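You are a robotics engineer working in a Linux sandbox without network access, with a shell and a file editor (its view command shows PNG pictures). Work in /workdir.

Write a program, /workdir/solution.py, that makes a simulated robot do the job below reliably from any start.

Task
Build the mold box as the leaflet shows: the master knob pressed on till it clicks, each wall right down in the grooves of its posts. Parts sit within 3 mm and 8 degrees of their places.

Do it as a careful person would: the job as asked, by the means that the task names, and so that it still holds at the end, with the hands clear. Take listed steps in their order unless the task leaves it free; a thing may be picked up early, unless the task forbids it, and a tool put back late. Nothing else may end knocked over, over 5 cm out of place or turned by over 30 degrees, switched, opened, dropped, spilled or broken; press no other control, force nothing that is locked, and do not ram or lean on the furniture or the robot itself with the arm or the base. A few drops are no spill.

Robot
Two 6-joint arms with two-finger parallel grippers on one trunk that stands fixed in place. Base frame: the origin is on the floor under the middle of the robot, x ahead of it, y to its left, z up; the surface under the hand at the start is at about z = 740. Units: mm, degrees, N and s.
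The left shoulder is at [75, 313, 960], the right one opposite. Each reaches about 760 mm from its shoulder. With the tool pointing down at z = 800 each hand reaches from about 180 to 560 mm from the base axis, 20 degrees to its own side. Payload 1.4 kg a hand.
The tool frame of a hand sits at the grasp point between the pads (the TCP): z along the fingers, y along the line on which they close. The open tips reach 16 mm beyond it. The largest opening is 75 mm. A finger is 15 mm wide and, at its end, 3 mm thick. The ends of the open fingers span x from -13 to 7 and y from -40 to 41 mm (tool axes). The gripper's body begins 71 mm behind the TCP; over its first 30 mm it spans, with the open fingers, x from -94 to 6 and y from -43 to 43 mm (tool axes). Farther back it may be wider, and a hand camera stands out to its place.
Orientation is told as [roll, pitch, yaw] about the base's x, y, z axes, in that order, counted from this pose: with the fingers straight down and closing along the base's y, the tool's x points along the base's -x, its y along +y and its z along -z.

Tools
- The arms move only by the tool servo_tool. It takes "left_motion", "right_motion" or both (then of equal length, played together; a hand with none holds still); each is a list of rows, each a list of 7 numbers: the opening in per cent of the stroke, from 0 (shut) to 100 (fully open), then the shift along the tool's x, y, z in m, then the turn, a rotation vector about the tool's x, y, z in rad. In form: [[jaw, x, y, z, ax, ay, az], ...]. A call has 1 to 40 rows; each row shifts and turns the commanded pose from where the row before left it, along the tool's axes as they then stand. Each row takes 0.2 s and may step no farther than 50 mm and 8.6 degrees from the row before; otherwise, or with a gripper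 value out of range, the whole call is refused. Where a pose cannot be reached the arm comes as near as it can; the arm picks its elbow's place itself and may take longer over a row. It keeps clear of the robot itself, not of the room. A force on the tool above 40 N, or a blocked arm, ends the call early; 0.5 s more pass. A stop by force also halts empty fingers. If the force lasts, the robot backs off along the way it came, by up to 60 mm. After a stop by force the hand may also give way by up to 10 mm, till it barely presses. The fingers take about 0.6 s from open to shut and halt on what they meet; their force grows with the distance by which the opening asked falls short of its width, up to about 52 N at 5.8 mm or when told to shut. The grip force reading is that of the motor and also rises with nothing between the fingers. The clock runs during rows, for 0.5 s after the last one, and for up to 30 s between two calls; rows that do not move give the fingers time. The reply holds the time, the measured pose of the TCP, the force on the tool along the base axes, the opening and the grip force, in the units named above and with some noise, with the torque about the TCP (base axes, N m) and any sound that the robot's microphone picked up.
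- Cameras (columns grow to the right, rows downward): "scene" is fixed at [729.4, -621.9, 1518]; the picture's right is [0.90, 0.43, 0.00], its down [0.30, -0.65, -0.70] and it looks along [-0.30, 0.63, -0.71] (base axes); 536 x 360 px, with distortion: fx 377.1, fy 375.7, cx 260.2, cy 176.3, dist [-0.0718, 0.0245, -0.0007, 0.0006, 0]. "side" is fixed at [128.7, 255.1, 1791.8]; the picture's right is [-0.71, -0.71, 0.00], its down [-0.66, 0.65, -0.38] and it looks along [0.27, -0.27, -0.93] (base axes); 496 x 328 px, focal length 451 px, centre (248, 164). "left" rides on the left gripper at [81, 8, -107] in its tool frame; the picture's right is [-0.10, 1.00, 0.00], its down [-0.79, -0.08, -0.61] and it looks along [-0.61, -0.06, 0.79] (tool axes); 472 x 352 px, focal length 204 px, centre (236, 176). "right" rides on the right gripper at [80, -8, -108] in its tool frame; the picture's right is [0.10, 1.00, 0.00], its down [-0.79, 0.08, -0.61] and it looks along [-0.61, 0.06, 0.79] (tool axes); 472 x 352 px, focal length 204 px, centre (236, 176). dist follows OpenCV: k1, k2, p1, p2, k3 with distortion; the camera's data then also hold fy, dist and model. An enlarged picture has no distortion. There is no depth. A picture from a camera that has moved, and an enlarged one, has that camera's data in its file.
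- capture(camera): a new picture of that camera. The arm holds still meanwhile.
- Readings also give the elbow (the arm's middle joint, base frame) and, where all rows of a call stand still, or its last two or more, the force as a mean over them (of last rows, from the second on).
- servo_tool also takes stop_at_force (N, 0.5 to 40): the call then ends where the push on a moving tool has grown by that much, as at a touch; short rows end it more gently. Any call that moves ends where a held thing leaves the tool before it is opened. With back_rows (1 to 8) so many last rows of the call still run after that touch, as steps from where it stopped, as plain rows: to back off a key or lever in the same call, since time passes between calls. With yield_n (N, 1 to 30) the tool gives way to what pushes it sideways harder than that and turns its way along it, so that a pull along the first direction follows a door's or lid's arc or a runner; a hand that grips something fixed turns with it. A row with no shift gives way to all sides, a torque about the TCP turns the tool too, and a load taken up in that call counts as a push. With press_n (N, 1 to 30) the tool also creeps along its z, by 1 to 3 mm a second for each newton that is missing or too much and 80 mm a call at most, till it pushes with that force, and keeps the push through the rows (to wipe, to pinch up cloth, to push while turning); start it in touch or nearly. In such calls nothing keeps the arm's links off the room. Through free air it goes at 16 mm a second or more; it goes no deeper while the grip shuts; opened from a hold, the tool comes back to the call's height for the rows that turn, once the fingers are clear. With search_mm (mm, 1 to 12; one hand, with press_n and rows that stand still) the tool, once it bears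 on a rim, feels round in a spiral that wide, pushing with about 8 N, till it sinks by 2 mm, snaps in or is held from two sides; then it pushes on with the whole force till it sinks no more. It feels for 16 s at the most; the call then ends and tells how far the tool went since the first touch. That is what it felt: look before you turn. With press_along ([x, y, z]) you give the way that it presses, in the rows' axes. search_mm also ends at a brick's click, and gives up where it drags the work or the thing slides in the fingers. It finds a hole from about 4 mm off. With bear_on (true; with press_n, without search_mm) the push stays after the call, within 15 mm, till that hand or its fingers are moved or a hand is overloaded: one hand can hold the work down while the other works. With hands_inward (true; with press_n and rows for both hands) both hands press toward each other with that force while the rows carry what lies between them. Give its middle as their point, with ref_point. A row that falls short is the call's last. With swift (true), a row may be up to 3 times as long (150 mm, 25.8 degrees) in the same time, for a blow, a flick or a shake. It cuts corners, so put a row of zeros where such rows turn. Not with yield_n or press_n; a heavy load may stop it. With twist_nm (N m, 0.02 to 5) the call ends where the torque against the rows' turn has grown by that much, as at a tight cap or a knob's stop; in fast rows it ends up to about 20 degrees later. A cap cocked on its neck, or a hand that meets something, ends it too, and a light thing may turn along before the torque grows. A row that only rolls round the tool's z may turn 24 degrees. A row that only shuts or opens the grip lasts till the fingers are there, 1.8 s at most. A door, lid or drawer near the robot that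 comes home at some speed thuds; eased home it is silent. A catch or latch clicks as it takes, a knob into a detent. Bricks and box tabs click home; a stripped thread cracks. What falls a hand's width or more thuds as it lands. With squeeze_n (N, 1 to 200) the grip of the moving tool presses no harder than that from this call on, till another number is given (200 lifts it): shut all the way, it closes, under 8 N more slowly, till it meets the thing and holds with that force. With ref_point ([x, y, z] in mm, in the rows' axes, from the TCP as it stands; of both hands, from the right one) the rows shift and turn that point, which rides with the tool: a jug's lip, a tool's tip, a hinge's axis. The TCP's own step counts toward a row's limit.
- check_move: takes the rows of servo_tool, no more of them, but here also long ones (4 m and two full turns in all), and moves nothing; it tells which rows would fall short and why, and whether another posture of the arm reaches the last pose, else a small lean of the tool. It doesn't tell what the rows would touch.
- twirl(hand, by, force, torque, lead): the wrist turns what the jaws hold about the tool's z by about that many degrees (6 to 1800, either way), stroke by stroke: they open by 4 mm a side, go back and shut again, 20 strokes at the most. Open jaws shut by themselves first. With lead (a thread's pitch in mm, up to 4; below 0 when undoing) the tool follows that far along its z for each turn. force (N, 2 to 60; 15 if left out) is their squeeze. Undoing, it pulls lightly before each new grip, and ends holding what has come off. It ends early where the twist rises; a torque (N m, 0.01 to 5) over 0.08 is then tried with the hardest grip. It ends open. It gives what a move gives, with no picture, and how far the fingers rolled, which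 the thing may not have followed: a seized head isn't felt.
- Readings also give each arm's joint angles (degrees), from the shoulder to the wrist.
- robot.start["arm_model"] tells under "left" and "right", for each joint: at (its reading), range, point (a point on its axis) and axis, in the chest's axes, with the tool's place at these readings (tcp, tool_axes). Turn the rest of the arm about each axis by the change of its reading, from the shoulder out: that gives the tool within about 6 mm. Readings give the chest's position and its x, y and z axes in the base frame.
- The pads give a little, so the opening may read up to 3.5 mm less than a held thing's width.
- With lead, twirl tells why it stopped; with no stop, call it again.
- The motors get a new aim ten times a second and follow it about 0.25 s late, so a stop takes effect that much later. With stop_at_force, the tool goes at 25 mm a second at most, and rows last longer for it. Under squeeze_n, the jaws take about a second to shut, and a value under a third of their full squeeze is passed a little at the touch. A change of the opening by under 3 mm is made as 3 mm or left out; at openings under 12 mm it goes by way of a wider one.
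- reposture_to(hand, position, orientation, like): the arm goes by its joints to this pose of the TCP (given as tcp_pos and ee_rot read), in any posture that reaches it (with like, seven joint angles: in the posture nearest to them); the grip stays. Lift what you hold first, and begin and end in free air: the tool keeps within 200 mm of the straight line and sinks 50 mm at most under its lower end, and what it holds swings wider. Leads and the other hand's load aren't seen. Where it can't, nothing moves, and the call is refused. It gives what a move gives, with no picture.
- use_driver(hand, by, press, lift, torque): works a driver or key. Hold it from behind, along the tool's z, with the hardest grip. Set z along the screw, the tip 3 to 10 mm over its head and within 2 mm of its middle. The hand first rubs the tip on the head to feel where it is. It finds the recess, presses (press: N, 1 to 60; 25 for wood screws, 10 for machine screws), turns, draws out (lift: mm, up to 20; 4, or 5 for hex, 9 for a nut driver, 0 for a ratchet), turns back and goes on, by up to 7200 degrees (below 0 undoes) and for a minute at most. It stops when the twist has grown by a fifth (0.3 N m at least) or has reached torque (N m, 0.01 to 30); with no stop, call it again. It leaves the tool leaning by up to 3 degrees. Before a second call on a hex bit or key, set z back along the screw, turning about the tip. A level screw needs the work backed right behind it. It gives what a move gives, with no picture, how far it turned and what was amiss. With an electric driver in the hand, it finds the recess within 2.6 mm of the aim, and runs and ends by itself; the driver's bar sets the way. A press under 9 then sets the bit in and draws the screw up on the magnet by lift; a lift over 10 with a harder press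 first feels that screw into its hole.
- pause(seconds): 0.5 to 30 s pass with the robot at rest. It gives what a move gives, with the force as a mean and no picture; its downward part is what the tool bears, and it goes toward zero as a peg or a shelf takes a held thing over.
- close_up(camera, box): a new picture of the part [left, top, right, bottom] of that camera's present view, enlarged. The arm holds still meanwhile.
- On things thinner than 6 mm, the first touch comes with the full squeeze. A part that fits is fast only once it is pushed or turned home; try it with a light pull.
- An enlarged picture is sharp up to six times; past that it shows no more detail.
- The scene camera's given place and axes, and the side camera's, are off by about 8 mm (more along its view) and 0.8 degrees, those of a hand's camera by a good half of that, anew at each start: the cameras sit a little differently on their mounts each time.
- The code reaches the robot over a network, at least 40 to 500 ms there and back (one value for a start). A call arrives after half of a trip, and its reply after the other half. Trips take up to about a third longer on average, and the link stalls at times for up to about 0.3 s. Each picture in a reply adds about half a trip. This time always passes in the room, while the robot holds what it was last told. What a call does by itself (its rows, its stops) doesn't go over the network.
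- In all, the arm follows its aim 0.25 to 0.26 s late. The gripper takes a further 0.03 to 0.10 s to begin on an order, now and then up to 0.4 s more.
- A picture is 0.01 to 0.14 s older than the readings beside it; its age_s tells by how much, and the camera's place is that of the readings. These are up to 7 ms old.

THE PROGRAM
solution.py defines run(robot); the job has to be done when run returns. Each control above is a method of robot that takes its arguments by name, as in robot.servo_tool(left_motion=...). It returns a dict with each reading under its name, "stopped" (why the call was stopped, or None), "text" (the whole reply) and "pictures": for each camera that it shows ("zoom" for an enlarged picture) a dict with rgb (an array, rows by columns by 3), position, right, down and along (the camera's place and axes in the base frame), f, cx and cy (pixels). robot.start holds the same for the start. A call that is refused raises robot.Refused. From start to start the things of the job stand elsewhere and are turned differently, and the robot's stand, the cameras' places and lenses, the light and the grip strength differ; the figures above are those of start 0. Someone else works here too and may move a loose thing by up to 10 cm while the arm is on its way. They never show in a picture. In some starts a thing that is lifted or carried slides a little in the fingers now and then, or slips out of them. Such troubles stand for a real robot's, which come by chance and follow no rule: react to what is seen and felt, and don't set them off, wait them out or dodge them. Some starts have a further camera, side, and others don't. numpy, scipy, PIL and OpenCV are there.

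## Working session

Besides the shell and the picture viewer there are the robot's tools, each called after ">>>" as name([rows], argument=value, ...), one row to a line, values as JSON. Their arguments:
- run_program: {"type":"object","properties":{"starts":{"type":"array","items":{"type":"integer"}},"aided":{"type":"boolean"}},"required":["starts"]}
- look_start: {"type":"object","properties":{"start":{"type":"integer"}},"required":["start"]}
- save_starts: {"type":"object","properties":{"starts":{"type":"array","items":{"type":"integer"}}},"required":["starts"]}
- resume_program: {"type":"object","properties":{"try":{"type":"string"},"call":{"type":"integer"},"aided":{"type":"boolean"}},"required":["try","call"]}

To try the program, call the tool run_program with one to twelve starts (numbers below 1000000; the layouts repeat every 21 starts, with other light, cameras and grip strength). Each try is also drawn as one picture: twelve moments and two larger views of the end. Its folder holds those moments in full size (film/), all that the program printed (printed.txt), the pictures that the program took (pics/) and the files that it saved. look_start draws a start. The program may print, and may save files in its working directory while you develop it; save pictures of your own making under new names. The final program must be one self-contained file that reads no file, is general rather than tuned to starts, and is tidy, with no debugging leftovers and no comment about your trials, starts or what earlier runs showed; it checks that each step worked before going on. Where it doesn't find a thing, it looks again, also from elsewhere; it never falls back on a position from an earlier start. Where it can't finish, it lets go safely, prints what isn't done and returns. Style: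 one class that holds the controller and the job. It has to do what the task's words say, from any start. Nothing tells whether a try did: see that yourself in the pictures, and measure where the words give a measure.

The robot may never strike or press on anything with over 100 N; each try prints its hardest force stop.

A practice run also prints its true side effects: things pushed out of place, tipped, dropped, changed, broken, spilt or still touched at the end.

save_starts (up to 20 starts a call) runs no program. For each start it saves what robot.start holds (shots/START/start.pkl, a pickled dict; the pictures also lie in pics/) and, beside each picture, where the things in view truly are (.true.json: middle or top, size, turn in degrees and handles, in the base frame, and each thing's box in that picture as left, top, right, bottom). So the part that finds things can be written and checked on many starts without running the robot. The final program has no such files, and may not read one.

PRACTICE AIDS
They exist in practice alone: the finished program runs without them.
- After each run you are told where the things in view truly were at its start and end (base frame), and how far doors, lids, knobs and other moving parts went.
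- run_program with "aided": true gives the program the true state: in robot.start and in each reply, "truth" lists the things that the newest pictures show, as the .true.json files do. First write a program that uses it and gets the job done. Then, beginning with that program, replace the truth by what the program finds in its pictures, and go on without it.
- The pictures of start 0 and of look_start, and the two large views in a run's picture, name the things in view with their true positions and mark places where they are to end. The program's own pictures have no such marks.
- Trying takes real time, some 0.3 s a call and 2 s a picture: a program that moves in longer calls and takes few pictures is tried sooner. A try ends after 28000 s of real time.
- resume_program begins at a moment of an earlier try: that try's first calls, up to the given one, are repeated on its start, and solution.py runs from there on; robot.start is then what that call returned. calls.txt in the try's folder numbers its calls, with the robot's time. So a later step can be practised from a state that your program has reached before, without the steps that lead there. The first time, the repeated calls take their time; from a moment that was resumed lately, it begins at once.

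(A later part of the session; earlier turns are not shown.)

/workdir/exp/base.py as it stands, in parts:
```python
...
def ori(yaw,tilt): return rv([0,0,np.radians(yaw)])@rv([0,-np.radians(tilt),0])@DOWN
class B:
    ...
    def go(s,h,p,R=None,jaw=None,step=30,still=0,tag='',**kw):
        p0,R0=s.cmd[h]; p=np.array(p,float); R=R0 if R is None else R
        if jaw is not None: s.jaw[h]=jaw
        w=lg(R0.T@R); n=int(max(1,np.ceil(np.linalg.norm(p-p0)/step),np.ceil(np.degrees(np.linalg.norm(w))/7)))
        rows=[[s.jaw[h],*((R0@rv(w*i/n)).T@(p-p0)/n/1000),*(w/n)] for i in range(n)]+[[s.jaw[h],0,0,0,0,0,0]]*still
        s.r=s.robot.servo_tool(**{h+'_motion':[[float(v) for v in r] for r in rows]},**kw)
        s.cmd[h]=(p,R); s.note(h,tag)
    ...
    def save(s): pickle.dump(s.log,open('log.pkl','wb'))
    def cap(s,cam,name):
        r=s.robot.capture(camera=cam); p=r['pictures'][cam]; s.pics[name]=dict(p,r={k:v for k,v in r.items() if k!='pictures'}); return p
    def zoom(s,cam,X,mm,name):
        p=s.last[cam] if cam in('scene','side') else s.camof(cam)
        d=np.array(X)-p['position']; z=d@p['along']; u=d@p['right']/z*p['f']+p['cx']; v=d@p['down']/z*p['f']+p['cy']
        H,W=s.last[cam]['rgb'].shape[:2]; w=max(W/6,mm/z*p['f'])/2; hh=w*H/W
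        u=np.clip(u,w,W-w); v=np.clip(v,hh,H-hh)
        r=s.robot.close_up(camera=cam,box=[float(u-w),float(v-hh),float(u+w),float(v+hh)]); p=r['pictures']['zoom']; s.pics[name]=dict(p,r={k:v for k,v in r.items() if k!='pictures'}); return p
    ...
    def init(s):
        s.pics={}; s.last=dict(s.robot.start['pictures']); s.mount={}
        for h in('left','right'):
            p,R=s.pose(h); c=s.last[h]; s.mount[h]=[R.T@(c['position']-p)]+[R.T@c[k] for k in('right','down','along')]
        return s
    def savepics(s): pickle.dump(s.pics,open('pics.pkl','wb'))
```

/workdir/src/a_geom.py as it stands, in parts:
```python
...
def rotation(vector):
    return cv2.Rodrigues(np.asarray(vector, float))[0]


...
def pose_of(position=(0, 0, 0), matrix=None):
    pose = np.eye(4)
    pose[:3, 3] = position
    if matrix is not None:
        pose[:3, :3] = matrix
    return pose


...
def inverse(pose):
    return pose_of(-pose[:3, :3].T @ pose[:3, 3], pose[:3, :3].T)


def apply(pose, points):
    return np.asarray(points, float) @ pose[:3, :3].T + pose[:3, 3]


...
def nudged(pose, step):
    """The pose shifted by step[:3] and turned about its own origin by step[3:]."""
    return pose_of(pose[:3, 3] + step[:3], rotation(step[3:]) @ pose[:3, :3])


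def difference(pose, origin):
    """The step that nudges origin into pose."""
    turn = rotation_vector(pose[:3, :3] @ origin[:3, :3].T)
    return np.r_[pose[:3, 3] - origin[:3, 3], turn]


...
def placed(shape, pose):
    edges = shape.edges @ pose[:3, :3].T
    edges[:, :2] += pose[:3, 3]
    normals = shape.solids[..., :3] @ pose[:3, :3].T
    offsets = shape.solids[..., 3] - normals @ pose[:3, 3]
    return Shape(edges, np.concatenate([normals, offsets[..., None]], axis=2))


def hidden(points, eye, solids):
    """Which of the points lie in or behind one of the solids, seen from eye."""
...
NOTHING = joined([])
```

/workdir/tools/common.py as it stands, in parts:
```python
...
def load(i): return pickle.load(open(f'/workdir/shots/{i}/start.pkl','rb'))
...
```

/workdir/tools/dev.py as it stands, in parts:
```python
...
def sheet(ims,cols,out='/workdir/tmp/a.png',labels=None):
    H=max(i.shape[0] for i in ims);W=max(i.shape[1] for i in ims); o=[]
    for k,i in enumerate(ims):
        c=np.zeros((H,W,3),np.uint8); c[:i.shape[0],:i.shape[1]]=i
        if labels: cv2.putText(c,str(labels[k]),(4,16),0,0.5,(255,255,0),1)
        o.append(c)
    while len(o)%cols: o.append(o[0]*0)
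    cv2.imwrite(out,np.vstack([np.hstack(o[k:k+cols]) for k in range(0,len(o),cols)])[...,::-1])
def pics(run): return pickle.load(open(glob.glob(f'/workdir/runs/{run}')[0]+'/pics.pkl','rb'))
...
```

View /workdir/tmp/a.png

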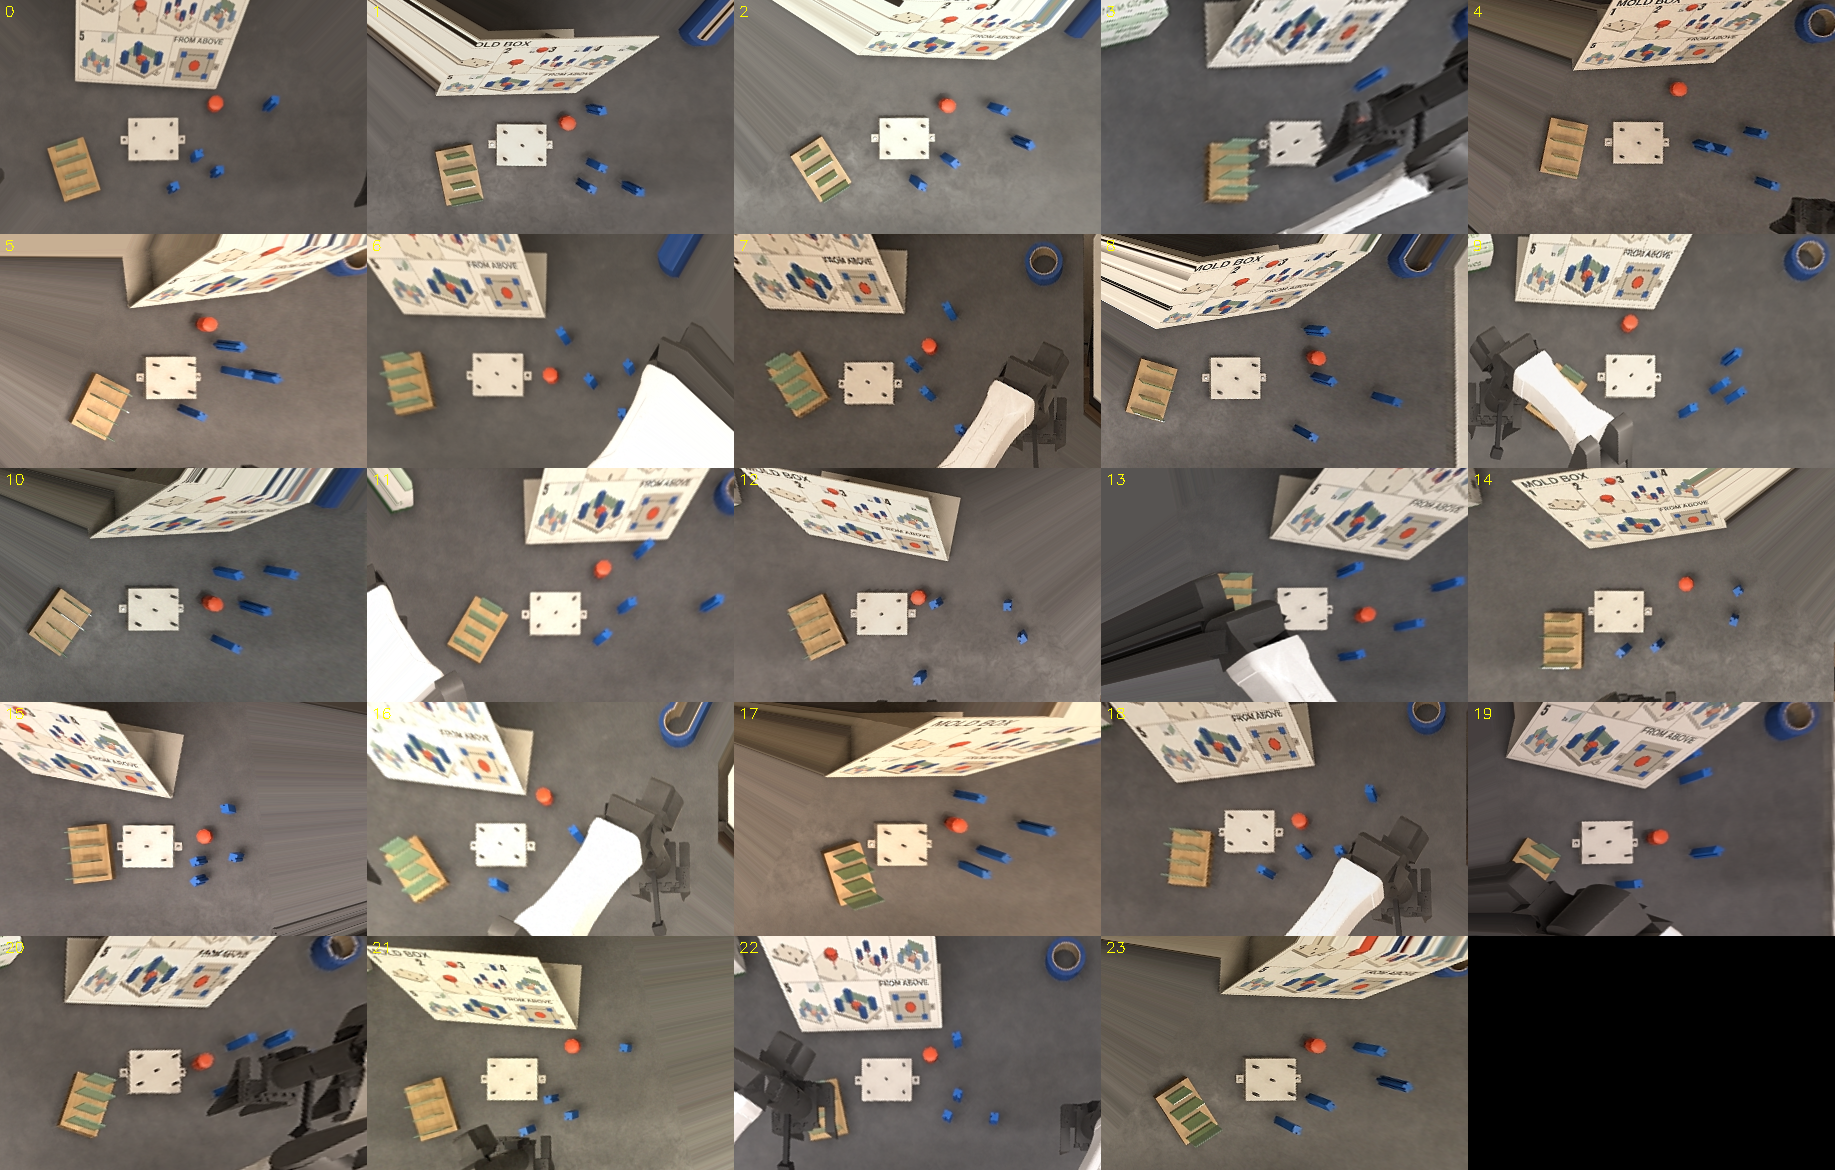

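```bash
cd /workdir && ls runs/008_start6 runs/008_start6/pics | head -40; cat runs/008_start6/pics/$(ls runs/008_start6/pics | grep zoom.json | head -1); head -12 runs/008_start6/calls.txt; df -h /workdir /tmp | cat; du -sh runs/*; python3 - <<'EOF'
import pickle
L=pickle.load(open('/workdir/runs/008_start6/log.pkl','rb'))
print(L[3]['r']['text'])
P=pickle.load(open('/workdir/runs/008_start6/pics.pkl','rb'))
print({k:v for k,v in P['k1'].items() if k!='rgb'})
EOF
```

```text
runs/008_start6:
calls.txt
film
film.png
log.pkl
pics
pics.pkl
printed.txt
solution.py

runs/008_start6/pics:
000_left.json
000_left.png
000_right.json
000_right.png
000_scene.json
000_scene.png
000_side.json
000_side.png
004_zoom.json
004_zoom.png
006_zoom.json
006_zoom.png
013_zoom.json
013_zoom.png
014_zoom.json
014_zoom.png
015_left.json
015_left.png
016_scene.json
016_scene.png
{"position": [457.9, -188.6, 924.9], "right": [-0.9091, 0.4162, -0.0192], "down": [0.2669, 0.6172, 0.7402], "along": [0.3199, 0.6677, -0.6722], "f": 1222.5, "cx": 190.1, "cy": 321.4, "age_s": 0.121}1 3.0 s servo_tool
2 5.5 s servo_tool
3 5.5 s close_up
4 8.3 s servo_tool
5 8.4 s close_up
6 11.2 s servo_tool
7 14.5 s servo_tool
8 15.7 s servo_tool
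9 17.1 s servo_tool
10 17.1 s close_up
11 17.2 s close_up
12 17.3 s capture
Filesystem      Size  Used Avail Use% Mounted on
/dev/vda        252G  1.8G   80G   3% /
/dev/vda        252G  1.8G   80G   3% /
7.3M	runs/002_start0
5.3M	runs/004_start0
20M	runs/005_start0
19M	runs/006_start0
64M	runs/007_start0
65M	runs/007_start14
62M	runs/007_start4
66M	runs/007_start9
8.8M	runs/008_start6
time: 11.2
left_tcp_pos: [241.5, 491.0, 963.2]
left_ee_rot: [0.8, 0.1, 0.1]
left_contact_force: [0.5, -0.7, 0.8]
left_ft_torque: [-0.01, -0.02, 0.01]
left_gripper_width: 75.0
left_grasp_force: 0.1
left_joint angles: [-39.9, 4.8, 0.0, 103.4, 71.3, 90.7, -39.8]
left_elbow: [92.1, 327.1, 1223.0]
right_tcp_pos: [527.1, -241.7, 877.2]
right_ee_rot: [-8.1, -11.1, 61.2]
right_contact_force: [5.9, 0.8, 0.6]
right_ft_torque: [-0.01, 0.05, -0.05]
right_gripper_width: 75.0
right_grasp_force: 0.0
right_joint angles: [10.0, 41.0, 0.0, 72.0, 53.8, 86.6, -50.0]
right_elbow: [250.0, -266.2, 1159.1]
right joints allow a turn about the tool's z of: [170.0, -60.0]
chest position: [0.1, 0.1, 960.0]
chest axes: [[1.0, 0.0, 0.0], [0.0, 1.0, 0.0], [0.0, 0.0, 1.0]]
{'position': array([ 457.9, -188.6,  924.9]), 'right': array([-0.9091,  0.4162, -0.0192]), 'down': array([0.2669, 0.6172, 0.7402]), 'along': array([ 0.3199,  0.6677, -0.6722]), 'f': 1222.5, 'cx': 190.1, 'cy': 321.4, 'age_s': 0.121, 'r': {'stopped': None, 'text': '6.00 times; it has an f, cx and cy of its own', '6.00 times; it has an f, cx and cy of its own': '', 'truth': [{'name': 'corner post', 'centre': [625.0, -100.0, 765.0], 'size': [22.0, 22.0, 50.0], 'yaw': -57.0, 'tilt': 0, 'foot_top_z': [740.0, 790.0]}, {'name': 'corner post', 'centre': [494.0, -180.0, 765.0], 'size': [22.0, 22.0, 50.0], 'yaw': -39.0, 'tilt': 0, 'foot_top_z': [740.0, 790.0]}, {'name':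 'corner post', 'centre': [396.0, -274.0, 765.0], 'size': [22.0, 22.0, 50.0], 'yaw': 88.0, 'tilt': 0, 'foot_top_z': [740.0, 790.0]}, {'name': 'corner post', 'centre': [535.0, -291.0, 765.0], 'size': [22.0, 22.0, 50.0], 'yaw': -44.0, 'tilt': 0, 'foot_top_z': [740.0, 790.0]}, {'name': 'long mold wall', 'centre': [426.0, 347.0, 769.0], 'size': [90.0, 4.0, 50.0], 'yaw': -77.0, 'tilt': 0, 'foot_top_z': [744.0, 794.0]}, {'name': 'short mold wall', 'centre': [469.0, 357.0, 769.0], 'size': [66.0, 4.0, 50.0], 'yaw': -77.0, 'tilt': 0, 'foot_top_z': [744.0, 794.0]}, {'name': 'long mold wall', 'centre': [512.0, 367.0, 769.0], 'size': [90.0, 4.0, 50.0], 'yaw': -77.0, 'tilt': 0, 'foot_top_z': [744.0, 794.0]}, {'name': 'short mold wall', 'centre': [555.0, 377.0, 769.0], 'size': [66.0, 4.0, 50.0], 'yaw': -77.0, 'tilt': 0, 'foot_top_z': [744.0, 794.0]}, {'name': 'master knob', 'centre': [513.0, -60.0, 755.0], 'size': [42.0, 42.0, 30.0], 'yaw': 108.0, 'tilt': 0, 'foot_top_z': [740.0, 770.0]}, {'name': 'wall holder', 'centre': [491.0, 362.0, 748.0], 'size': [112.0, 164.0, 16.0], 'yaw': -77.0, 'tilt': 0, 'foot_top_z': [740.0, 756.0]}, {'name': 'leaflet', 'centre': [793.0, 172.0, 873.0], 'size': [420.0, 193.0, 265.0], 'yaw': -91.0, 'tilt': 0, 'foot_top_z': [740.0, 1005.0]}]}}
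```

```bash
cd /workdir && cat > src/c_vision.py <<'EOF'

# ---------------------------------------------------------------------------
# Pictures: colours, projecting, and fitting a shape's edges to them.
# ---------------------------------------------------------------------------

View = namedtuple("View", "tones pose f centre")
Fit = namedtuple("Fit", "pose information support count")


def camera_pose(picture):
    axes = np.c_[picture["right"], picture["down"], picture["along"]]
    return pose_of(picture["position"], Rotation.from_matrix(axes).as_matrix())


def view_of(picture, pose, grey):
    """A picture with its camera's pose, smoothed and scaled so that grey reads 100."""
    tones = cv2.GaussianBlur(picture["rgb"].astype(np.float32), (0, 0), 0.7)
    centre = np.array([picture["cx"], picture["cy"]]) - 0.5
    return View(tones * np.float32(100 / grey), pose, picture["f"], centre)


def tint_of(view, colour):
    """From 0 to 1, how well each pixel has the colour."""
    red, green, blue = np.moveaxis(view.tones / (view.tones.sum(2, keepdims=True) + 30), 2, 0)
    if colour == "blue":
        level = (blue - red - 0.08) / 0.16
    elif colour == "red":
        level = (red - green - 0.17) / 0.12
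    elif colour == "wood":
        level = np.minimum((green - blue - 0.03) / 0.06, (0.27 - red + green) / 0.06)
    elif colour == "green":
        level = (green - red - 0.01) / 0.04
    elif colour == "white":
        level = (view.tones.min(axis=2) - 125) / 50
    else:
        level = (70 - view.tones.max(axis=2)) / 25
    return np.clip(level, 0, 1)


def project(view, points):
    local = apply(inverse(view.pose), points)
    return view.f * local[..., :2] / np.maximum(local[..., 2:], 1e-3) + view.centre


def in_frame(view, pixels, border=0.0):
    size = np.array(view.tones.shape[1::-1]) - 1
    return ((pixels >= border) & (pixels <= size - border)).all(axis=-1)


def sample(image, pixels):
    flat = pixels.reshape(len(pixels), -1, 2).astype(np.float32)
    values = [cv2.remap(image, flat[first:first + 30000], None, cv2.INTER_LINEAR,
                        borderMode=cv2.BORDER_REPLICATE) for first in range(0, len(flat), 30000)]
    return np.concatenate(values).reshape(pixels.shape[:-1] + image.shape[2:])


def edge_points(view, shape, screens, spacing=5.0):
    """Points on the visible creases and outlines of a shape.

    Returns the points, their pixels, the edges' normals in the picture (on an
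    outline they point away from the shape) and which points are on an outline.
    """
    eye = view.pose[:3, 3]
    first, last, one, two = shape.edges.transpose(1, 0, 2)
    front_one, front_two = (np.sum(face * (eye - first), axis=1) > 0 for face in (one, two))
    outline = front_one != front_two
    crease = front_one & front_two & (np.sum(one * two, axis=1) < 0.5)
    ahead = np.minimum((first - eye) @ view.pose[:3, 2], (last - eye) @ view.pose[:3, 2]) > 15
    run = project(view, last) - project(view, first)
    length = np.linalg.norm(run, axis=1)
    counts = np.clip(np.round(length / spacing), 1, 120).astype(int)
    counts *= (outline | crease) & ahead & (length > 0.7)
    edge = np.repeat(np.arange(len(counts)), counts)
    share = (np.arange(len(edge)) - (np.cumsum(counts) - counts)[edge] + 0.5) / counts[edge]
    points = first[edge] + share[:, None] * (last - first)[edge]
    pixels = project(view, points)
    keep = in_frame(view, pixels, 4)
    keep[keep] = ~hidden(points[keep], eye, np.concatenate([shape.solids, screens.solids]))
    edge, points, pixels = edge[keep], points[keep], pixels[keep]
    normals = run[edge][:, ::-1] * [1, -1] / length[edge, None]
    outward = project(view, points + 0.1 * (one + two)[edge]) - pixels
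    normals *= np.where(np.sum(outward * normals, axis=1) < 0, -1, 1)[:, None]
    return points, pixels, normals, outline[edge]


def edge_offsets(image, pixels, normals, span):
    """For each pixel, how far along its normal the likeliest edge lies, and how clear it is.

    In an image of tones any step in colour is an edge; in a tint, only a fall.
    """
    steps = np.arange(-np.ceil(span) - 2, np.ceil(span) + 2.1, 0.5)
    tangents = normals[:, ::-1] * [1, -1]
    line = pixels[:, None] + steps[:, None] * normals[:, None]
    profile = sum(sample(image, line + side * tangents[:, None]) for side in range(-2, 3)) / 5
    if image.ndim == 3:
        slope = np.linalg.norm(profile[:, 2:] - profile[:, :-2], axis=2)
        contrast = slope[:, 1:-1] / (profile[:, 2:-2].mean(axis=2) + 30)
    else:
        slope = np.maximum(profile[:, :-2] - profile[:, 2:], 0)
        contrast = slope[:, 1:-1] / 2
    before, here, after = slope[:, :-2], slope[:, 1:-1], slope[:, 2:]
    peak = (here >= before) & (here > after) & (contrast > 0.03)
    places = steps[2:-2]
    merit = peak * np.sqrt(np.minimum(contrast, 0.4)) * np.exp(-(places / span) ** 2)
    rows, best = np.arange(len(pixels)), merit.argmax(axis=1)
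    a, b, c = before[rows, best], here[rows, best], after[rows, best]
    offsets = places[best] + 0.25 * (a - c) / np.minimum(a - 2 * b + c, -1e-6)
    clear = np.where(merit[rows, best] > 0, np.minimum(contrast[rows, best] / 0.1, 1), 0)
    return np.where(clear > 0, offsets, span), clear


def edge_rates(view, points, normals, origin):
    """How fast each edge point moves along its normal, in pixels, as its shape is nudged."""
    local = apply(inverse(view.pose), points)
    depth = local[:, 2:]
    along = -np.sum(normals * local[:, :2], axis=1, keepdims=True) / depth
    rates = (np.c_[normals, along] * view.f / depth) @ view.pose[:3, :3].T
    return np.c_[rates, np.cross(points - origin, rates)]


def fit_shape(views, shape, pose, belief, screens=NOTHING, spans=(5, 3, 2, 1.5), colour=None):
    """The pose at which the shape's edges lie on those in the views.

    belief is the expected pose with its information matrix, screens are things
    that may stand in front of the shape, and spans are how many pixels each
    round searches. With a colour, only the outline of that tint is fitted.
    """
    images = [tint_of(view, colour) if colour else view.tones for view in views]
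    fit = Fit(pose, np.zeros((6, 6)), 0.0, 0)
    for span in spans:
        found = []
        for view, image in zip(views, images):
            points, pixels, normals, outline = edge_points(view, placed(shape, pose), screens)
            used = outline | (colour is None)
            if used.any():
                found.append((edge_rates(view, points[used], normals[used], pose[:3, 3]),
                              *edge_offsets(image, pixels[used], normals[used], span)))
        if not found:
            return Fit(pose, np.zeros((6, 6)), 0.0, 0)
        rates, offsets, clear = map(np.concatenate, zip(*found))
        pull, step = belief[1] @ difference(belief[0], pose), np.zeros(6)
        for scale in span * np.array([1.0, 0.7, 0.5, 0.35, 0.3, 0.3]):
            misses = offsets - rates @ step
            weights = clear / (1 + (misses / scale) ** 2) ** 2 / max(1.0, span / 2) ** 2
            information = (rates.T * weights) @ rates
            step = np.linalg.solve(information + belief[1], rates.T @ (weights * offsets) + pull)
        pose = nudged(pose, step)
        agree = (np.abs(offsets - rates @ step) < max(1.0, span / 2)) & (clear > 0)
        fit = Fit(pose, information, agree.mean(), len(agree))
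    return fit


def believed(pose, mm, degrees):
    """A belief that something lies at pose, give or take so much along and about each axis."""
    sigma = np.r_[np.broadcast_to(mm, 3), np.radians(np.broadcast_to(degrees, 3))]
    return pose, np.diag(sigma ** -2.0)


def slide_to_match(view, shape, pose, colour, reach, screens=NOTHING):
    """The pose swung about the camera, by up to reach pixels, onto the outline of a tint."""
    _, pixels, normals, outline = edge_points(view, placed(shape, pose), screens)
    if outline.sum() < 5:
        return pose
    stride = max(1.0, reach / 20)
    every = max(1, outline.sum() // 120)
    pixels, normals = pixels[outline][::every], normals[outline][::every]
    soft = cv2.GaussianBlur(tint_of(view, colour), (0, 0), stride)
    steps = np.arange(-reach, reach + 0.1, stride)
    shifts = np.stack(np.meshgrid(steps, steps), axis=-1).reshape(-1, 2)
    grid, across = pixels[:, None] + shifts, 1.5 * stride * normals[:, None]
    score = (sample(soft, grid - across) - sample(soft, grid + across)).mean(axis=0)
    best = np.argmax(score * (1 - 0.15 * np.sum(shifts ** 2, axis=1) / reach ** 2))
    middle = pixels.mean(axis=0) - view.centre
    old, new = (np.r_[at, view.f] / np.linalg.norm(np.r_[at, view.f])
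                for at in (middle, middle + shifts[best]))
    swing = pose_of(matrix=rotation(np.cross(old, new)))
    return view.pose @ swing @ inverse(view.pose) @ pose
EOF
python3 - <<'EOF'
import re
s=open('/workdir/src/a_geom.py').read()
s=re.sub(r'def spread\(mm.*?\n\n\n','',s,flags=re.S)
open('/workdir/src/a_geom.py','w').write(s)
EOF
cat > exp/e6.py <<'EOF'
def run(robot):
    b=B(robot).init(); b.pics['start']={k:v for k,v in robot.start.items()}
    for h,sg in(('right',1),('left',-1)): b.go(h,[270,-460*sg,1000],ori(0,0))
    for h,sg in(('right',1),('left',-1)):
        for k,(p,yaw,tilt) in enumerate([((400,-150,1050),15,15),((430,-150,1060),15,40),((330,-300,1040),0,0),((450,-330,1040),0,25)]):
            b.go(h,np.array(p)*[1,sg,1],ori(yaw*sg,tilt),still=1); b.cap(h,f'{h}{k}')
            if k==0: p,R=b.pose(h); b.zoom(h,p+R@[0,0,-10],150,f'{h}_f')
        b.go(h,[270,-460*sg,1000],ori(0,0))
    b.savepics(); b.save()
EOF
cat exp/base.py exp/e6.py > solution.py
```

```text
(no output)
```

>>> run_program(starts=[0,1,3,5,7,11,13,16,17,18,19,20])

```text
start 0: the program ran to its end; ended at 34 s after 22 calls; force stops 0; side effects: none; picture: runs/009_start0/film.png
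truly, at the start (base frame, mm): corner post middle [370.0, -3.0, 765.0], turned 109.0 degrees; corner post middle [462.0, -73.0, 765.0], turned -79.0 degrees; corner post middle [415.0, -132.0, 765.0], turned 91.0 degrees; corner post middle [613.0, -291.0, 765.0], turned 82.0 degrees; long mold wall middle [367.0, 267.0, 769.0], turned -72.0 degrees; short mold wall middle [409.0, 281.0, 769.0], turned -72.0 degrees; long mold wall middle [451.0, 294.0, 769.0], turned -72.0 degrees; short mold wall middle [493.0, 307.0, 769.0], turned -72.0 degrees; master knob middle [618.0, -132.0, 755.0], turned 66.0 degrees; wall holder middle [430.0, 287.0, 748.0], turned -72.0 degrees
truly, at the end (base frame, mm): corner post middle [370.0, -3.0, 765.0], turned 109.0 degrees; corner post middle [462.0, -73.0, 765.0], turned -79.0 degrees; corner post middle [415.0, -132.0, 765.0], turned 91.0 degrees; corner post middle [613.0, -291.0, 765.0], turned 82.0 degrees; long mold wall middle [367.0, 267.0, 769.0], turned -72.0 degrees; short mold wall middle [409.0, 281.0, 769.0], turned -72.0 degrees; long mold wall middle [451.0, 294.0, 769.0], turned -72.0 degrees; short mold wall middle [493.0, 307.0, 769.0], turned -72.0 degrees; master knob middle [618.0, -132.0, 755.0], turned 66.0 degrees; wall holder middle [430.0, 287.0, 748.0], turned -72.0 degrees

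start 1: the program ran to its end; ended at 27 s after 22 calls; force stops 0; side effects: none; picture: runs/009_start1/film.png
truly, at the start (base frame, mm): corner post middle [405.0, -132.0, 765.0], turned 66.0 degrees; corner post middle [629.0, -159.0, 765.0], turned 16.0 degrees; corner post middle [466.0, -162.0, 765.0], turned 160.0 degrees; corner post middle [399.0, -267.0, 765.0], turned -5.0 degrees; long mold wall middle [365.0, 223.0, 769.0], turned -78.0 degrees; short mold wall middle [408.0, 232.0, 769.0], turned -78.0 degrees; long mold wall middle [451.0, 241.0, 769.0], turned -78.0 degrees; short mold wall middle [494.0, 250.0, 769.0], turned -78.0 degrees; master knob middle [588.0, -81.0, 755.0], turned -9.0 degrees; wall holder middle [429.0, 236.0, 748.0], turned -78.0 degrees
truly, at the end (base frame, mm): corner post middle [405.0, -132.0, 765.0], turned 66.0 degrees; corner post middle [629.0, -159.0, 765.0], turned 16.0 degrees; corner post middle [466.0, -162.0, 765.0], turned 160.0 degrees; corner post middle [399.0, -267.0, 765.0], turned -5.0 degrees; long mold wall middle [365.0, 223.0, 769.0], turned -78.0 degrees; short mold wall middle [408.0, 232.0, 769.0], turned -78.0 degrees; long mold wall middle [451.0, 241.0, 769.0], turned -78.0 degrees; short mold wall middle [494.0, 250.0, 769.0], turned -78.0 degrees; master knob middle [588.0, -81.0, 755.0], turned -9.0 degrees; wall holder middle [429.0, 236.0, 748.0], turned -78.0 degrees

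start 3: the program ran to its end; ended at 28 s after 22 calls; force stops 0; side effects: none; picture: runs/009_start3/film.png
truly, at the start (base frame, mm): corner post middle [422.0, -189.0, 765.0], turned -74.0 degrees; corner post middle [639.0, -326.0, 765.0], turned 65.0 degrees; corner post middle [692.0, -248.0, 765.0], turned 51.0 degrees; corner post middle [469.0, -277.0, 765.0], turned -26.0 degrees; long mold wall middle [365.0, 149.0, 769.0], turned -91.0 degrees; short mold wall middle [409.0, 148.0, 769.0], turned -91.0 degrees; long mold wall middle [453.0, 148.0, 769.0], turned -91.0 degrees; short mold wall middle [497.0, 147.0, 769.0], turned -91.0 degrees; master knob middle [562.0, -213.0, 755.0], turned 121.0 degrees; wall holder middle [431.0, 148.0, 748.0], turned -91.0 degrees
truly, at the end (base frame, mm): corner post middle [422.0, -189.0, 765.0], turned -74.0 degrees; corner post middle [639.0, -326.0, 765.0], turned 65.0 degrees; corner post middle [692.0, -248.0, 765.0], turned 51.0 degrees; corner post middle [469.0, -277.0, 765.0], turned -26.0 degrees; long mold wall middle [365.0, 149.0, 769.0], turned -91.0 degrees; short mold wall middle [409.0, 148.0, 769.0], turned -91.0 degrees; long mold wall middle [453.0, 148.0, 769.0], turned -91.0 degrees; short mold wall middle [497.0, 147.0, 769.0], turned -91.0 degrees; master knob middle [562.0, -213.0, 755.0], turned 121.0 degrees; wall holder middle [431.0, 148.0, 748.0], turned -91.0 degrees

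start 5: the program ran to its end; ended at 28 s after 22 calls; force stops 0; side effects: none; picture: runs/009_start5/film.png
truly, at the start (base frame, mm): corner post middle [423.0, -43.0, 765.0], turned -31.0 degrees; corner post middle [615.0, -154.0, 765.0], turned 42.0 degrees; corner post middle [538.0, -174.0, 765.0], turned -105.0 degrees; corner post middle [526.0, -253.0, 765.0], turned -58.0 degrees; long mold wall middle [378.0, 243.0, 769.0], turned -117.0 degrees; short mold wall middle [417.0, 223.0, 769.0], turned -117.0 degrees; long mold wall middle [457.0, 203.0, 769.0], turned -117.0 degrees; short mold wall middle [496.0, 183.0, 769.0], turned -117.0 degrees; master knob middle [677.0, -100.0, 755.0], turned 162.0 degrees; wall holder middle [437.0, 213.0, 748.0], turned -117.0 degrees
truly, at the end (base frame, mm): corner post middle [423.0, -43.0, 765.0], turned -31.0 degrees; corner post middle [615.0, -154.0, 765.0], turned 42.0 degrees; corner post middle [538.0, -174.0, 765.0], turned -105.0 degrees; corner post middle [526.0, -253.0, 765.0], turned -58.0 degrees; long mold wall middle [378.0, 243.0, 769.0], turned -117.0 degrees; short mold wall middle [417.0, 223.0, 769.0], turned -117.0 degrees; long mold wall middle [457.0, 203.0, 769.0], turned -117.0 degrees; short mold wall middle [496.0, 183.0, 769.0], turned -117.0 degrees; master knob middle [677.0, -100.0, 755.0], turned 162.0 degrees; wall holder middle [437.0, 213.0, 748.0], turned -117.0 degrees

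start 7: the program ran to its end; ended at 24 s after 22 calls; force stops 0; side effects: none; picture: runs/009_start7/film.png
truly, at the start (base frame, mm): corner post middle [480.0, -86.0, 765.0], turned 37.0 degrees; corner post middle [567.0, -44.0, 765.0], turned 129.0 degrees; corner post middle [370.0, -186.0, 765.0], turned -167.0 degrees; corner post middle [725.0, -150.0, 765.0], turned 24.0 degrees; long mold wall middle [460.0, 278.0, 769.0], turned -58.0 degrees; short mold wall middle [497.0, 301.0, 769.0], turned -58.0 degrees; long mold wall middle [535.0, 324.0, 769.0], turned -58.0 degrees; short mold wall middle [572.0, 347.0, 769.0], turned -58.0 degrees; master knob middle [624.0, -89.0, 755.0], turned -83.0 degrees; wall holder middle [516.0, 313.0, 748.0], turned -58.0 degrees
truly, at the end (base frame, mm): corner post middle [480.0, -86.0, 765.0], turned 37.0 degrees; corner post middle [567.0, -44.0, 765.0], turned 129.0 degrees; corner post middle [370.0, -186.0, 765.0], turned -167.0 degrees; corner post middle [725.0, -150.0, 765.0], turned 24.0 degrees; long mold wall middle [460.0, 278.0, 769.0], turned -58.0 degrees; short mold wall middle [497.0, 301.0, 769.0], turned -58.0 degrees; long mold wall middle [535.0, 324.0, 769.0], turned -58.0 degrees; short mold wall middle [572.0, 347.0, 769.0], turned -58.0 degrees; master knob middle [624.0, -89.0, 755.0], turned -83.0 degrees; wall holder middle [516.0, 313.0, 748.0], turned -58.0 degrees

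start 11: the program ran to its end; ended at 24 s after 22 calls; force stops 0; side effects: none; picture: runs/009_start11/film.png
truly, at the start (base frame, mm): corner post middle [442.0, -180.0, 765.0], turned -39.0 degrees; corner post middle [534.0, -251.0, 765.0], turned -80.0 degrees; corner post middle [699.0, -298.0, 765.0], turned 40.0 degrees; corner post middle [541.0, -495.0, 765.0], turned 79.0 degrees; long mold wall middle [411.0, 213.0, 769.0], turned -120.0 degrees; short mold wall middle [449.0, 191.0, 769.0], turned -120.0 degrees; long mold wall middle [487.0, 169.0, 769.0], turned -120.0 degrees; short mold wall middle [525.0, 146.0, 769.0], turned -120.0 degrees; master knob middle [645.0, -184.0, 755.0], turned -27.0 degrees; wall holder middle [468.0, 180.0, 748.0], turned -120.0 degrees
truly, at the end (base frame, mm): corner post middle [442.0, -180.0, 765.0], turned -39.0 degrees; corner post middle [534.0, -251.0, 765.0], turned -80.0 degrees; corner post middle [699.0, -298.0, 765.0], turned 40.0 degrees; corner post middle [541.0, -495.0, 765.0], turned 79.0 degrees; long mold wall middle [411.0, 213.0, 769.0], turned -120.0 degrees; short mold wall middle [449.0, 191.0, 769.0], turned -120.0 degrees; long mold wall middle [487.0, 169.0, 769.0], turned -120.0 degrees; short mold wall middle [525.0, 146.0, 769.0], turned -120.0 degrees; master knob middle [645.0, -184.0, 755.0], turned -27.0 degrees; wall holder middle [468.0, 180.0, 748.0], turned -120.0 degrees

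start 13: the program ran to its end; ended at 25 s after 22 calls; force stops 0; side effects: none; picture: runs/009_start13/film.png
truly, at the start (base frame, mm): corner post middle [377.0, -230.0, 765.0], turned 110.0 degrees; corner post middle [627.0, -224.0, 765.0], turned 0.0 degrees; corner post middle [465.0, -398.0, 765.0], turned -92.0 degrees; corner post middle [583.0, -510.0, 765.0], turned 95.0 degrees; long mold wall middle [472.0, 114.0, 769.0], turned -92.0 degrees; short mold wall middle [516.0, 113.0, 769.0], turned -92.0 degrees; long mold wall middle [560.0, 111.0, 769.0], turned -92.0 degrees; short mold wall middle [604.0, 110.0, 769.0], turned -92.0 degrees; master knob middle [498.0, -280.0, 755.0], turned 166.0 degrees; wall holder middle [538.0, 112.0, 748.0], turned -92.0 degrees
truly, at the end (base frame, mm): corner post middle [377.0, -230.0, 765.0], turned 110.0 degrees; corner post middle [627.0, -224.0, 765.0], turned 0.0 degrees; corner post middle [465.0, -398.0, 765.0], turned -92.0 degrees; corner post middle [583.0, -510.0, 765.0], turned 95.0 degrees; long mold wall middle [472.0, 114.0, 769.0], turned -92.0 degrees; short mold wall middle [516.0, 113.0, 769.0], turned -92.0 degrees; long mold wall middle [560.0, 111.0, 769.0], turned -92.0 degrees; short mold wall middle [604.0, 110.0, 769.0], turned -92.0 degrees; master knob middle [498.0, -280.0, 755.0], turned 166.0 degrees

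start 16: the program ran to its end; ended at 27 s after 22 calls; force stops 0; side effects: none; picture: runs/009_start16/film.png
truly, at the start (base frame, mm): corner post middle [392.0, 96.0, 765.0], turned 3.0 degrees; corner post middle [541.0, -134.0, 765.0], turned 33.0 degrees; corner post middle [423.0, -257.0, 765.0], turned 14.0 degrees; corner post middle [419.0, -334.0, 765.0], turned -139.0 degrees; long mold wall middle [389.0, 317.0, 769.0], turned -57.0 degrees; short mold wall middle [426.0, 341.0, 769.0], turned -57.0 degrees; long mold wall middle [463.0, 365.0, 769.0], turned -57.0 degrees; short mold wall middle [499.0, 389.0, 769.0], turned -57.0 degrees; master knob middle [657.0, -34.0, 755.0], turned 164.0 degrees; wall holder middle [444.0, 353.0, 748.0], turned -57.0 degrees
truly, at the end (base frame, mm): corner post middle [392.0, 96.0, 765.0], turned 3.0 degrees; corner post middle [541.0, -134.0, 765.0], turned 33.0 degrees; corner post middle [423.0, -257.0, 765.0], turned 14.0 degrees; corner post middle [419.0, -334.0, 765.0], turned -139.0 degrees; long mold wall middle [389.0, 317.0, 769.0], turned -57.0 degrees; short mold wall middle [426.0, 341.0, 769.0], turned -57.0 degrees; long mold wall middle [463.0, 365.0, 769.0], turned -57.0 degrees; short mold wall middle [499.0, 389.0, 769.0], turned -57.0 degrees; master knob middle [657.0, -34.0, 755.0], turned 164.0 degrees; wall holder middle [444.0, 353.0, 748.0], turned -57.0 degrees

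start 17: the program ran to its end; ended at 27 s after 22 calls; force stops 0; side effects: none; picture: runs/009_start17/film.png
truly, at the start (base frame, mm): corner post middle [454.0, -194.0, 765.0], turned -91.0 degrees; corner post middle [498.0, -250.0, 765.0], turned -139.0 degrees; corner post middle [667.0, -180.0, 765.0], turned -23.0 degrees; corner post middle [575.0, -374.0, 765.0], turned -64.0 degrees; long mold wall middle [372.0, 139.0, 769.0], turned -72.0 degrees; short mold wall middle [414.0, 152.0, 769.0], turned -72.0 degrees; long mold wall middle [455.0, 166.0, 769.0], turned -72.0 degrees; short mold wall middle [497.0, 179.0, 769.0], turned -72.0 degrees; master knob middle [581.0, -153.0, 755.0], turned -121.0 degrees; wall holder middle [434.0, 159.0, 748.0], turned -72.0 degrees
truly, at the end (base frame, mm): corner post middle [454.0, -194.0, 765.0], turned -91.0 degrees; corner post middle [498.0, -250.0, 765.0], turned -139.0 degrees; corner post middle [667.0, -180.0, 765.0], turned -23.0 degrees; corner post middle [575.0, -374.0, 765.0], turned -64.0 degrees; long mold wall middle [372.0, 139.0, 769.0], turned -72.0 degrees; short mold wall middle [414.0, 152.0, 769.0], turned -72.0 degrees; long mold wall middle [455.0, 166.0, 769.0], turned -72.0 degrees; short mold wall middle [497.0, 179.0, 769.0], turned -72.0 degrees; master knob middle [581.0, -153.0, 755.0], turned -121.0 degrees; wall holder middle [434.0, 159.0, 748.0], turned -72.0 degrees

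start 18: the program ran to its end; ended at 25 s after 22 calls; force stops 0; side effects: none; picture: runs/009_start18/film.png
truly, at the start (base frame, mm): corner post middle [441.0, -9.0, 765.0], turned 151.0 degrees; corner post middle [501.0, -121.0, 765.0], turned -65.0 degrees; corner post middle [499.0, -231.0, 765.0], turned -167.0 degrees; corner post middle [673.0, -318.0, 765.0], turned -97.0 degrees; long mold wall middle [422.0, 231.0, 769.0], turned -95.0 degrees; short mold wall middle [466.0, 227.0, 769.0], turned -95.0 degrees; long mold wall middle [510.0, 224.0, 769.0], turned -95.0 degrees; short mold wall middle [554.0, 220.0, 769.0], turned -95.0 degrees; master knob middle [595.0, -104.0, 755.0], turned 72.0 degrees; wall holder middle [488.0, 225.0, 748.0], turned -95.0 degrees
truly, at the end (base frame, mm): corner post middle [441.0, -9.0, 765.0], turned 151.0 degrees; corner post middle [501.0, -121.0, 765.0], turned -65.0 degrees; corner post middle [499.0, -231.0, 765.0], turned -167.0 degrees; corner post middle [673.0, -318.0, 765.0], turned -97.0 degrees; long mold wall middle [422.0, 231.0, 769.0], turned -95.0 degrees; short mold wall middle [466.0, 227.0, 769.0], turned -95.0 degrees; long mold wall middle [510.0, 224.0, 769.0], turned -95.0 degrees; short mold wall middle [554.0, 220.0, 769.0], turned -95.0 degrees; master knob middle [595.0, -104.0, 755.0], turned 72.0 degrees; wall holder middle [488.0, 225.0, 748.0], turned -95.0 degrees

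start 19: the program ran to its end; ended at 26 s after 22 calls; force stops 0; side effects: none; picture: runs/009_start19/film.png
truly, at the start (base frame, mm): corner post middle [395.0, 54.0, 765.0], turned -170.0 degrees; corner post middle [485.0, -167.0, 765.0], turned 148.0 degrees; corner post middle [703.0, -136.0, 765.0], turned -77.0 degrees; corner post middle [758.0, -108.0, 765.0], turned -160.0 degrees; long mold wall middle [381.0, 371.0, 769.0], turned -124.0 degrees; short mold wall middle [417.0, 347.0, 769.0], turned -124.0 degrees; long mold wall middle [454.0, 322.0, 769.0], turned -124.0 degrees; short mold wall middle [491.0, 298.0, 769.0], turned -124.0 degrees; master knob middle [531.0, -38.0, 755.0], turned -93.0 degrees; wall holder middle [436.0, 334.0, 748.0], turned -124.0 degrees
truly, at the end (base frame, mm): corner post middle [395.0, 54.0, 765.0], turned -170.0 degrees; corner post middle [485.0, -167.0, 765.0], turned 148.0 degrees; corner post middle [703.0, -136.0, 765.0], turned -77.0 degrees; corner post middle [758.0, -108.0, 765.0], turned -160.0 degrees; long mold wall middle [381.0, 371.0, 769.0], turned -124.0 degrees; short mold wall middle [417.0, 347.0, 769.0], turned -124.0 degrees; long mold wall middle [454.0, 322.0, 769.0], turned -124.0 degrees; short mold wall middle [491.0, 298.0, 769.0], turned -124.0 degrees; master knob middle [531.0, -38.0, 755.0], turned -93.0 degrees; wall holder middle [436.0, 334.0, 748.0], turned -124.0 degrees

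start 20: the program ran to its end; ended at 35 s after 22 calls; force stops 0; side effects: none; picture: runs/009_start20/film.png
truly, at the start (base frame, mm): corner post middle [458.0, -146.0, 765.0], turned 20.0 degrees; corner post middle [595.0, -186.0, 765.0], turned -162.0 degrees; corner post middle [601.0, -293.0, 765.0], turned 150.0 degrees; corner post middle [544.0, -362.0, 765.0], turned 76.0 degrees; long mold wall middle [360.0, 275.0, 769.0], turned -109.0 degrees; short mold wall middle [401.0, 261.0, 769.0], turned -109.0 degrees; long mold wall middle [443.0, 247.0, 769.0], turned -109.0 degrees; short mold wall middle [485.0, 233.0, 769.0], turned -109.0 degrees; master knob middle [542.0, -82.0, 755.0], turned -97.0 degrees; wall holder middle [422.0, 254.0, 748.0], turned -109.0 degrees
truly, at the end (base frame, mm): corner post middle [458.0, -146.0, 765.0], turned 20.0 degrees; corner post middle [595.0, -186.0, 765.0], turned -162.0 degrees; corner post middle [601.0, -293.0, 765.0], turned 150.0 degrees; corner post middle [544.0, -362.0, 765.0], turned 76.0 degrees; long mold wall middle [360.0, 275.0, 769.0], turned -109.0 degrees; short mold wall middle [401.0, 261.0, 769.0], turned -109.0 degrees; long mold wall middle [443.0, 247.0, 769.0], turned -109.0 degrees; short mold wall middle [485.0, 233.0, 769.0], turned -109.0 degrees; master knob middle [542.0, -82.0, 755.0], turned -97.0 degrees; wall holder middle [422.0, 254.0, 748.0], turned -109.0 degrees
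```

```bash
cd /workdir && python3 - <<'EOF'
import sys; sys.path.insert(0,'/workdir/tools')
from dev import *
ims=[]
for st in (19,11):
    P=pics(f'009_start{st}')
    for h in('right','left'): ims+=[P[f'{h}{k}']['rgb'] for k in range(4)]
sheet(ims,4)
EOF
```

```text
(no output)
```

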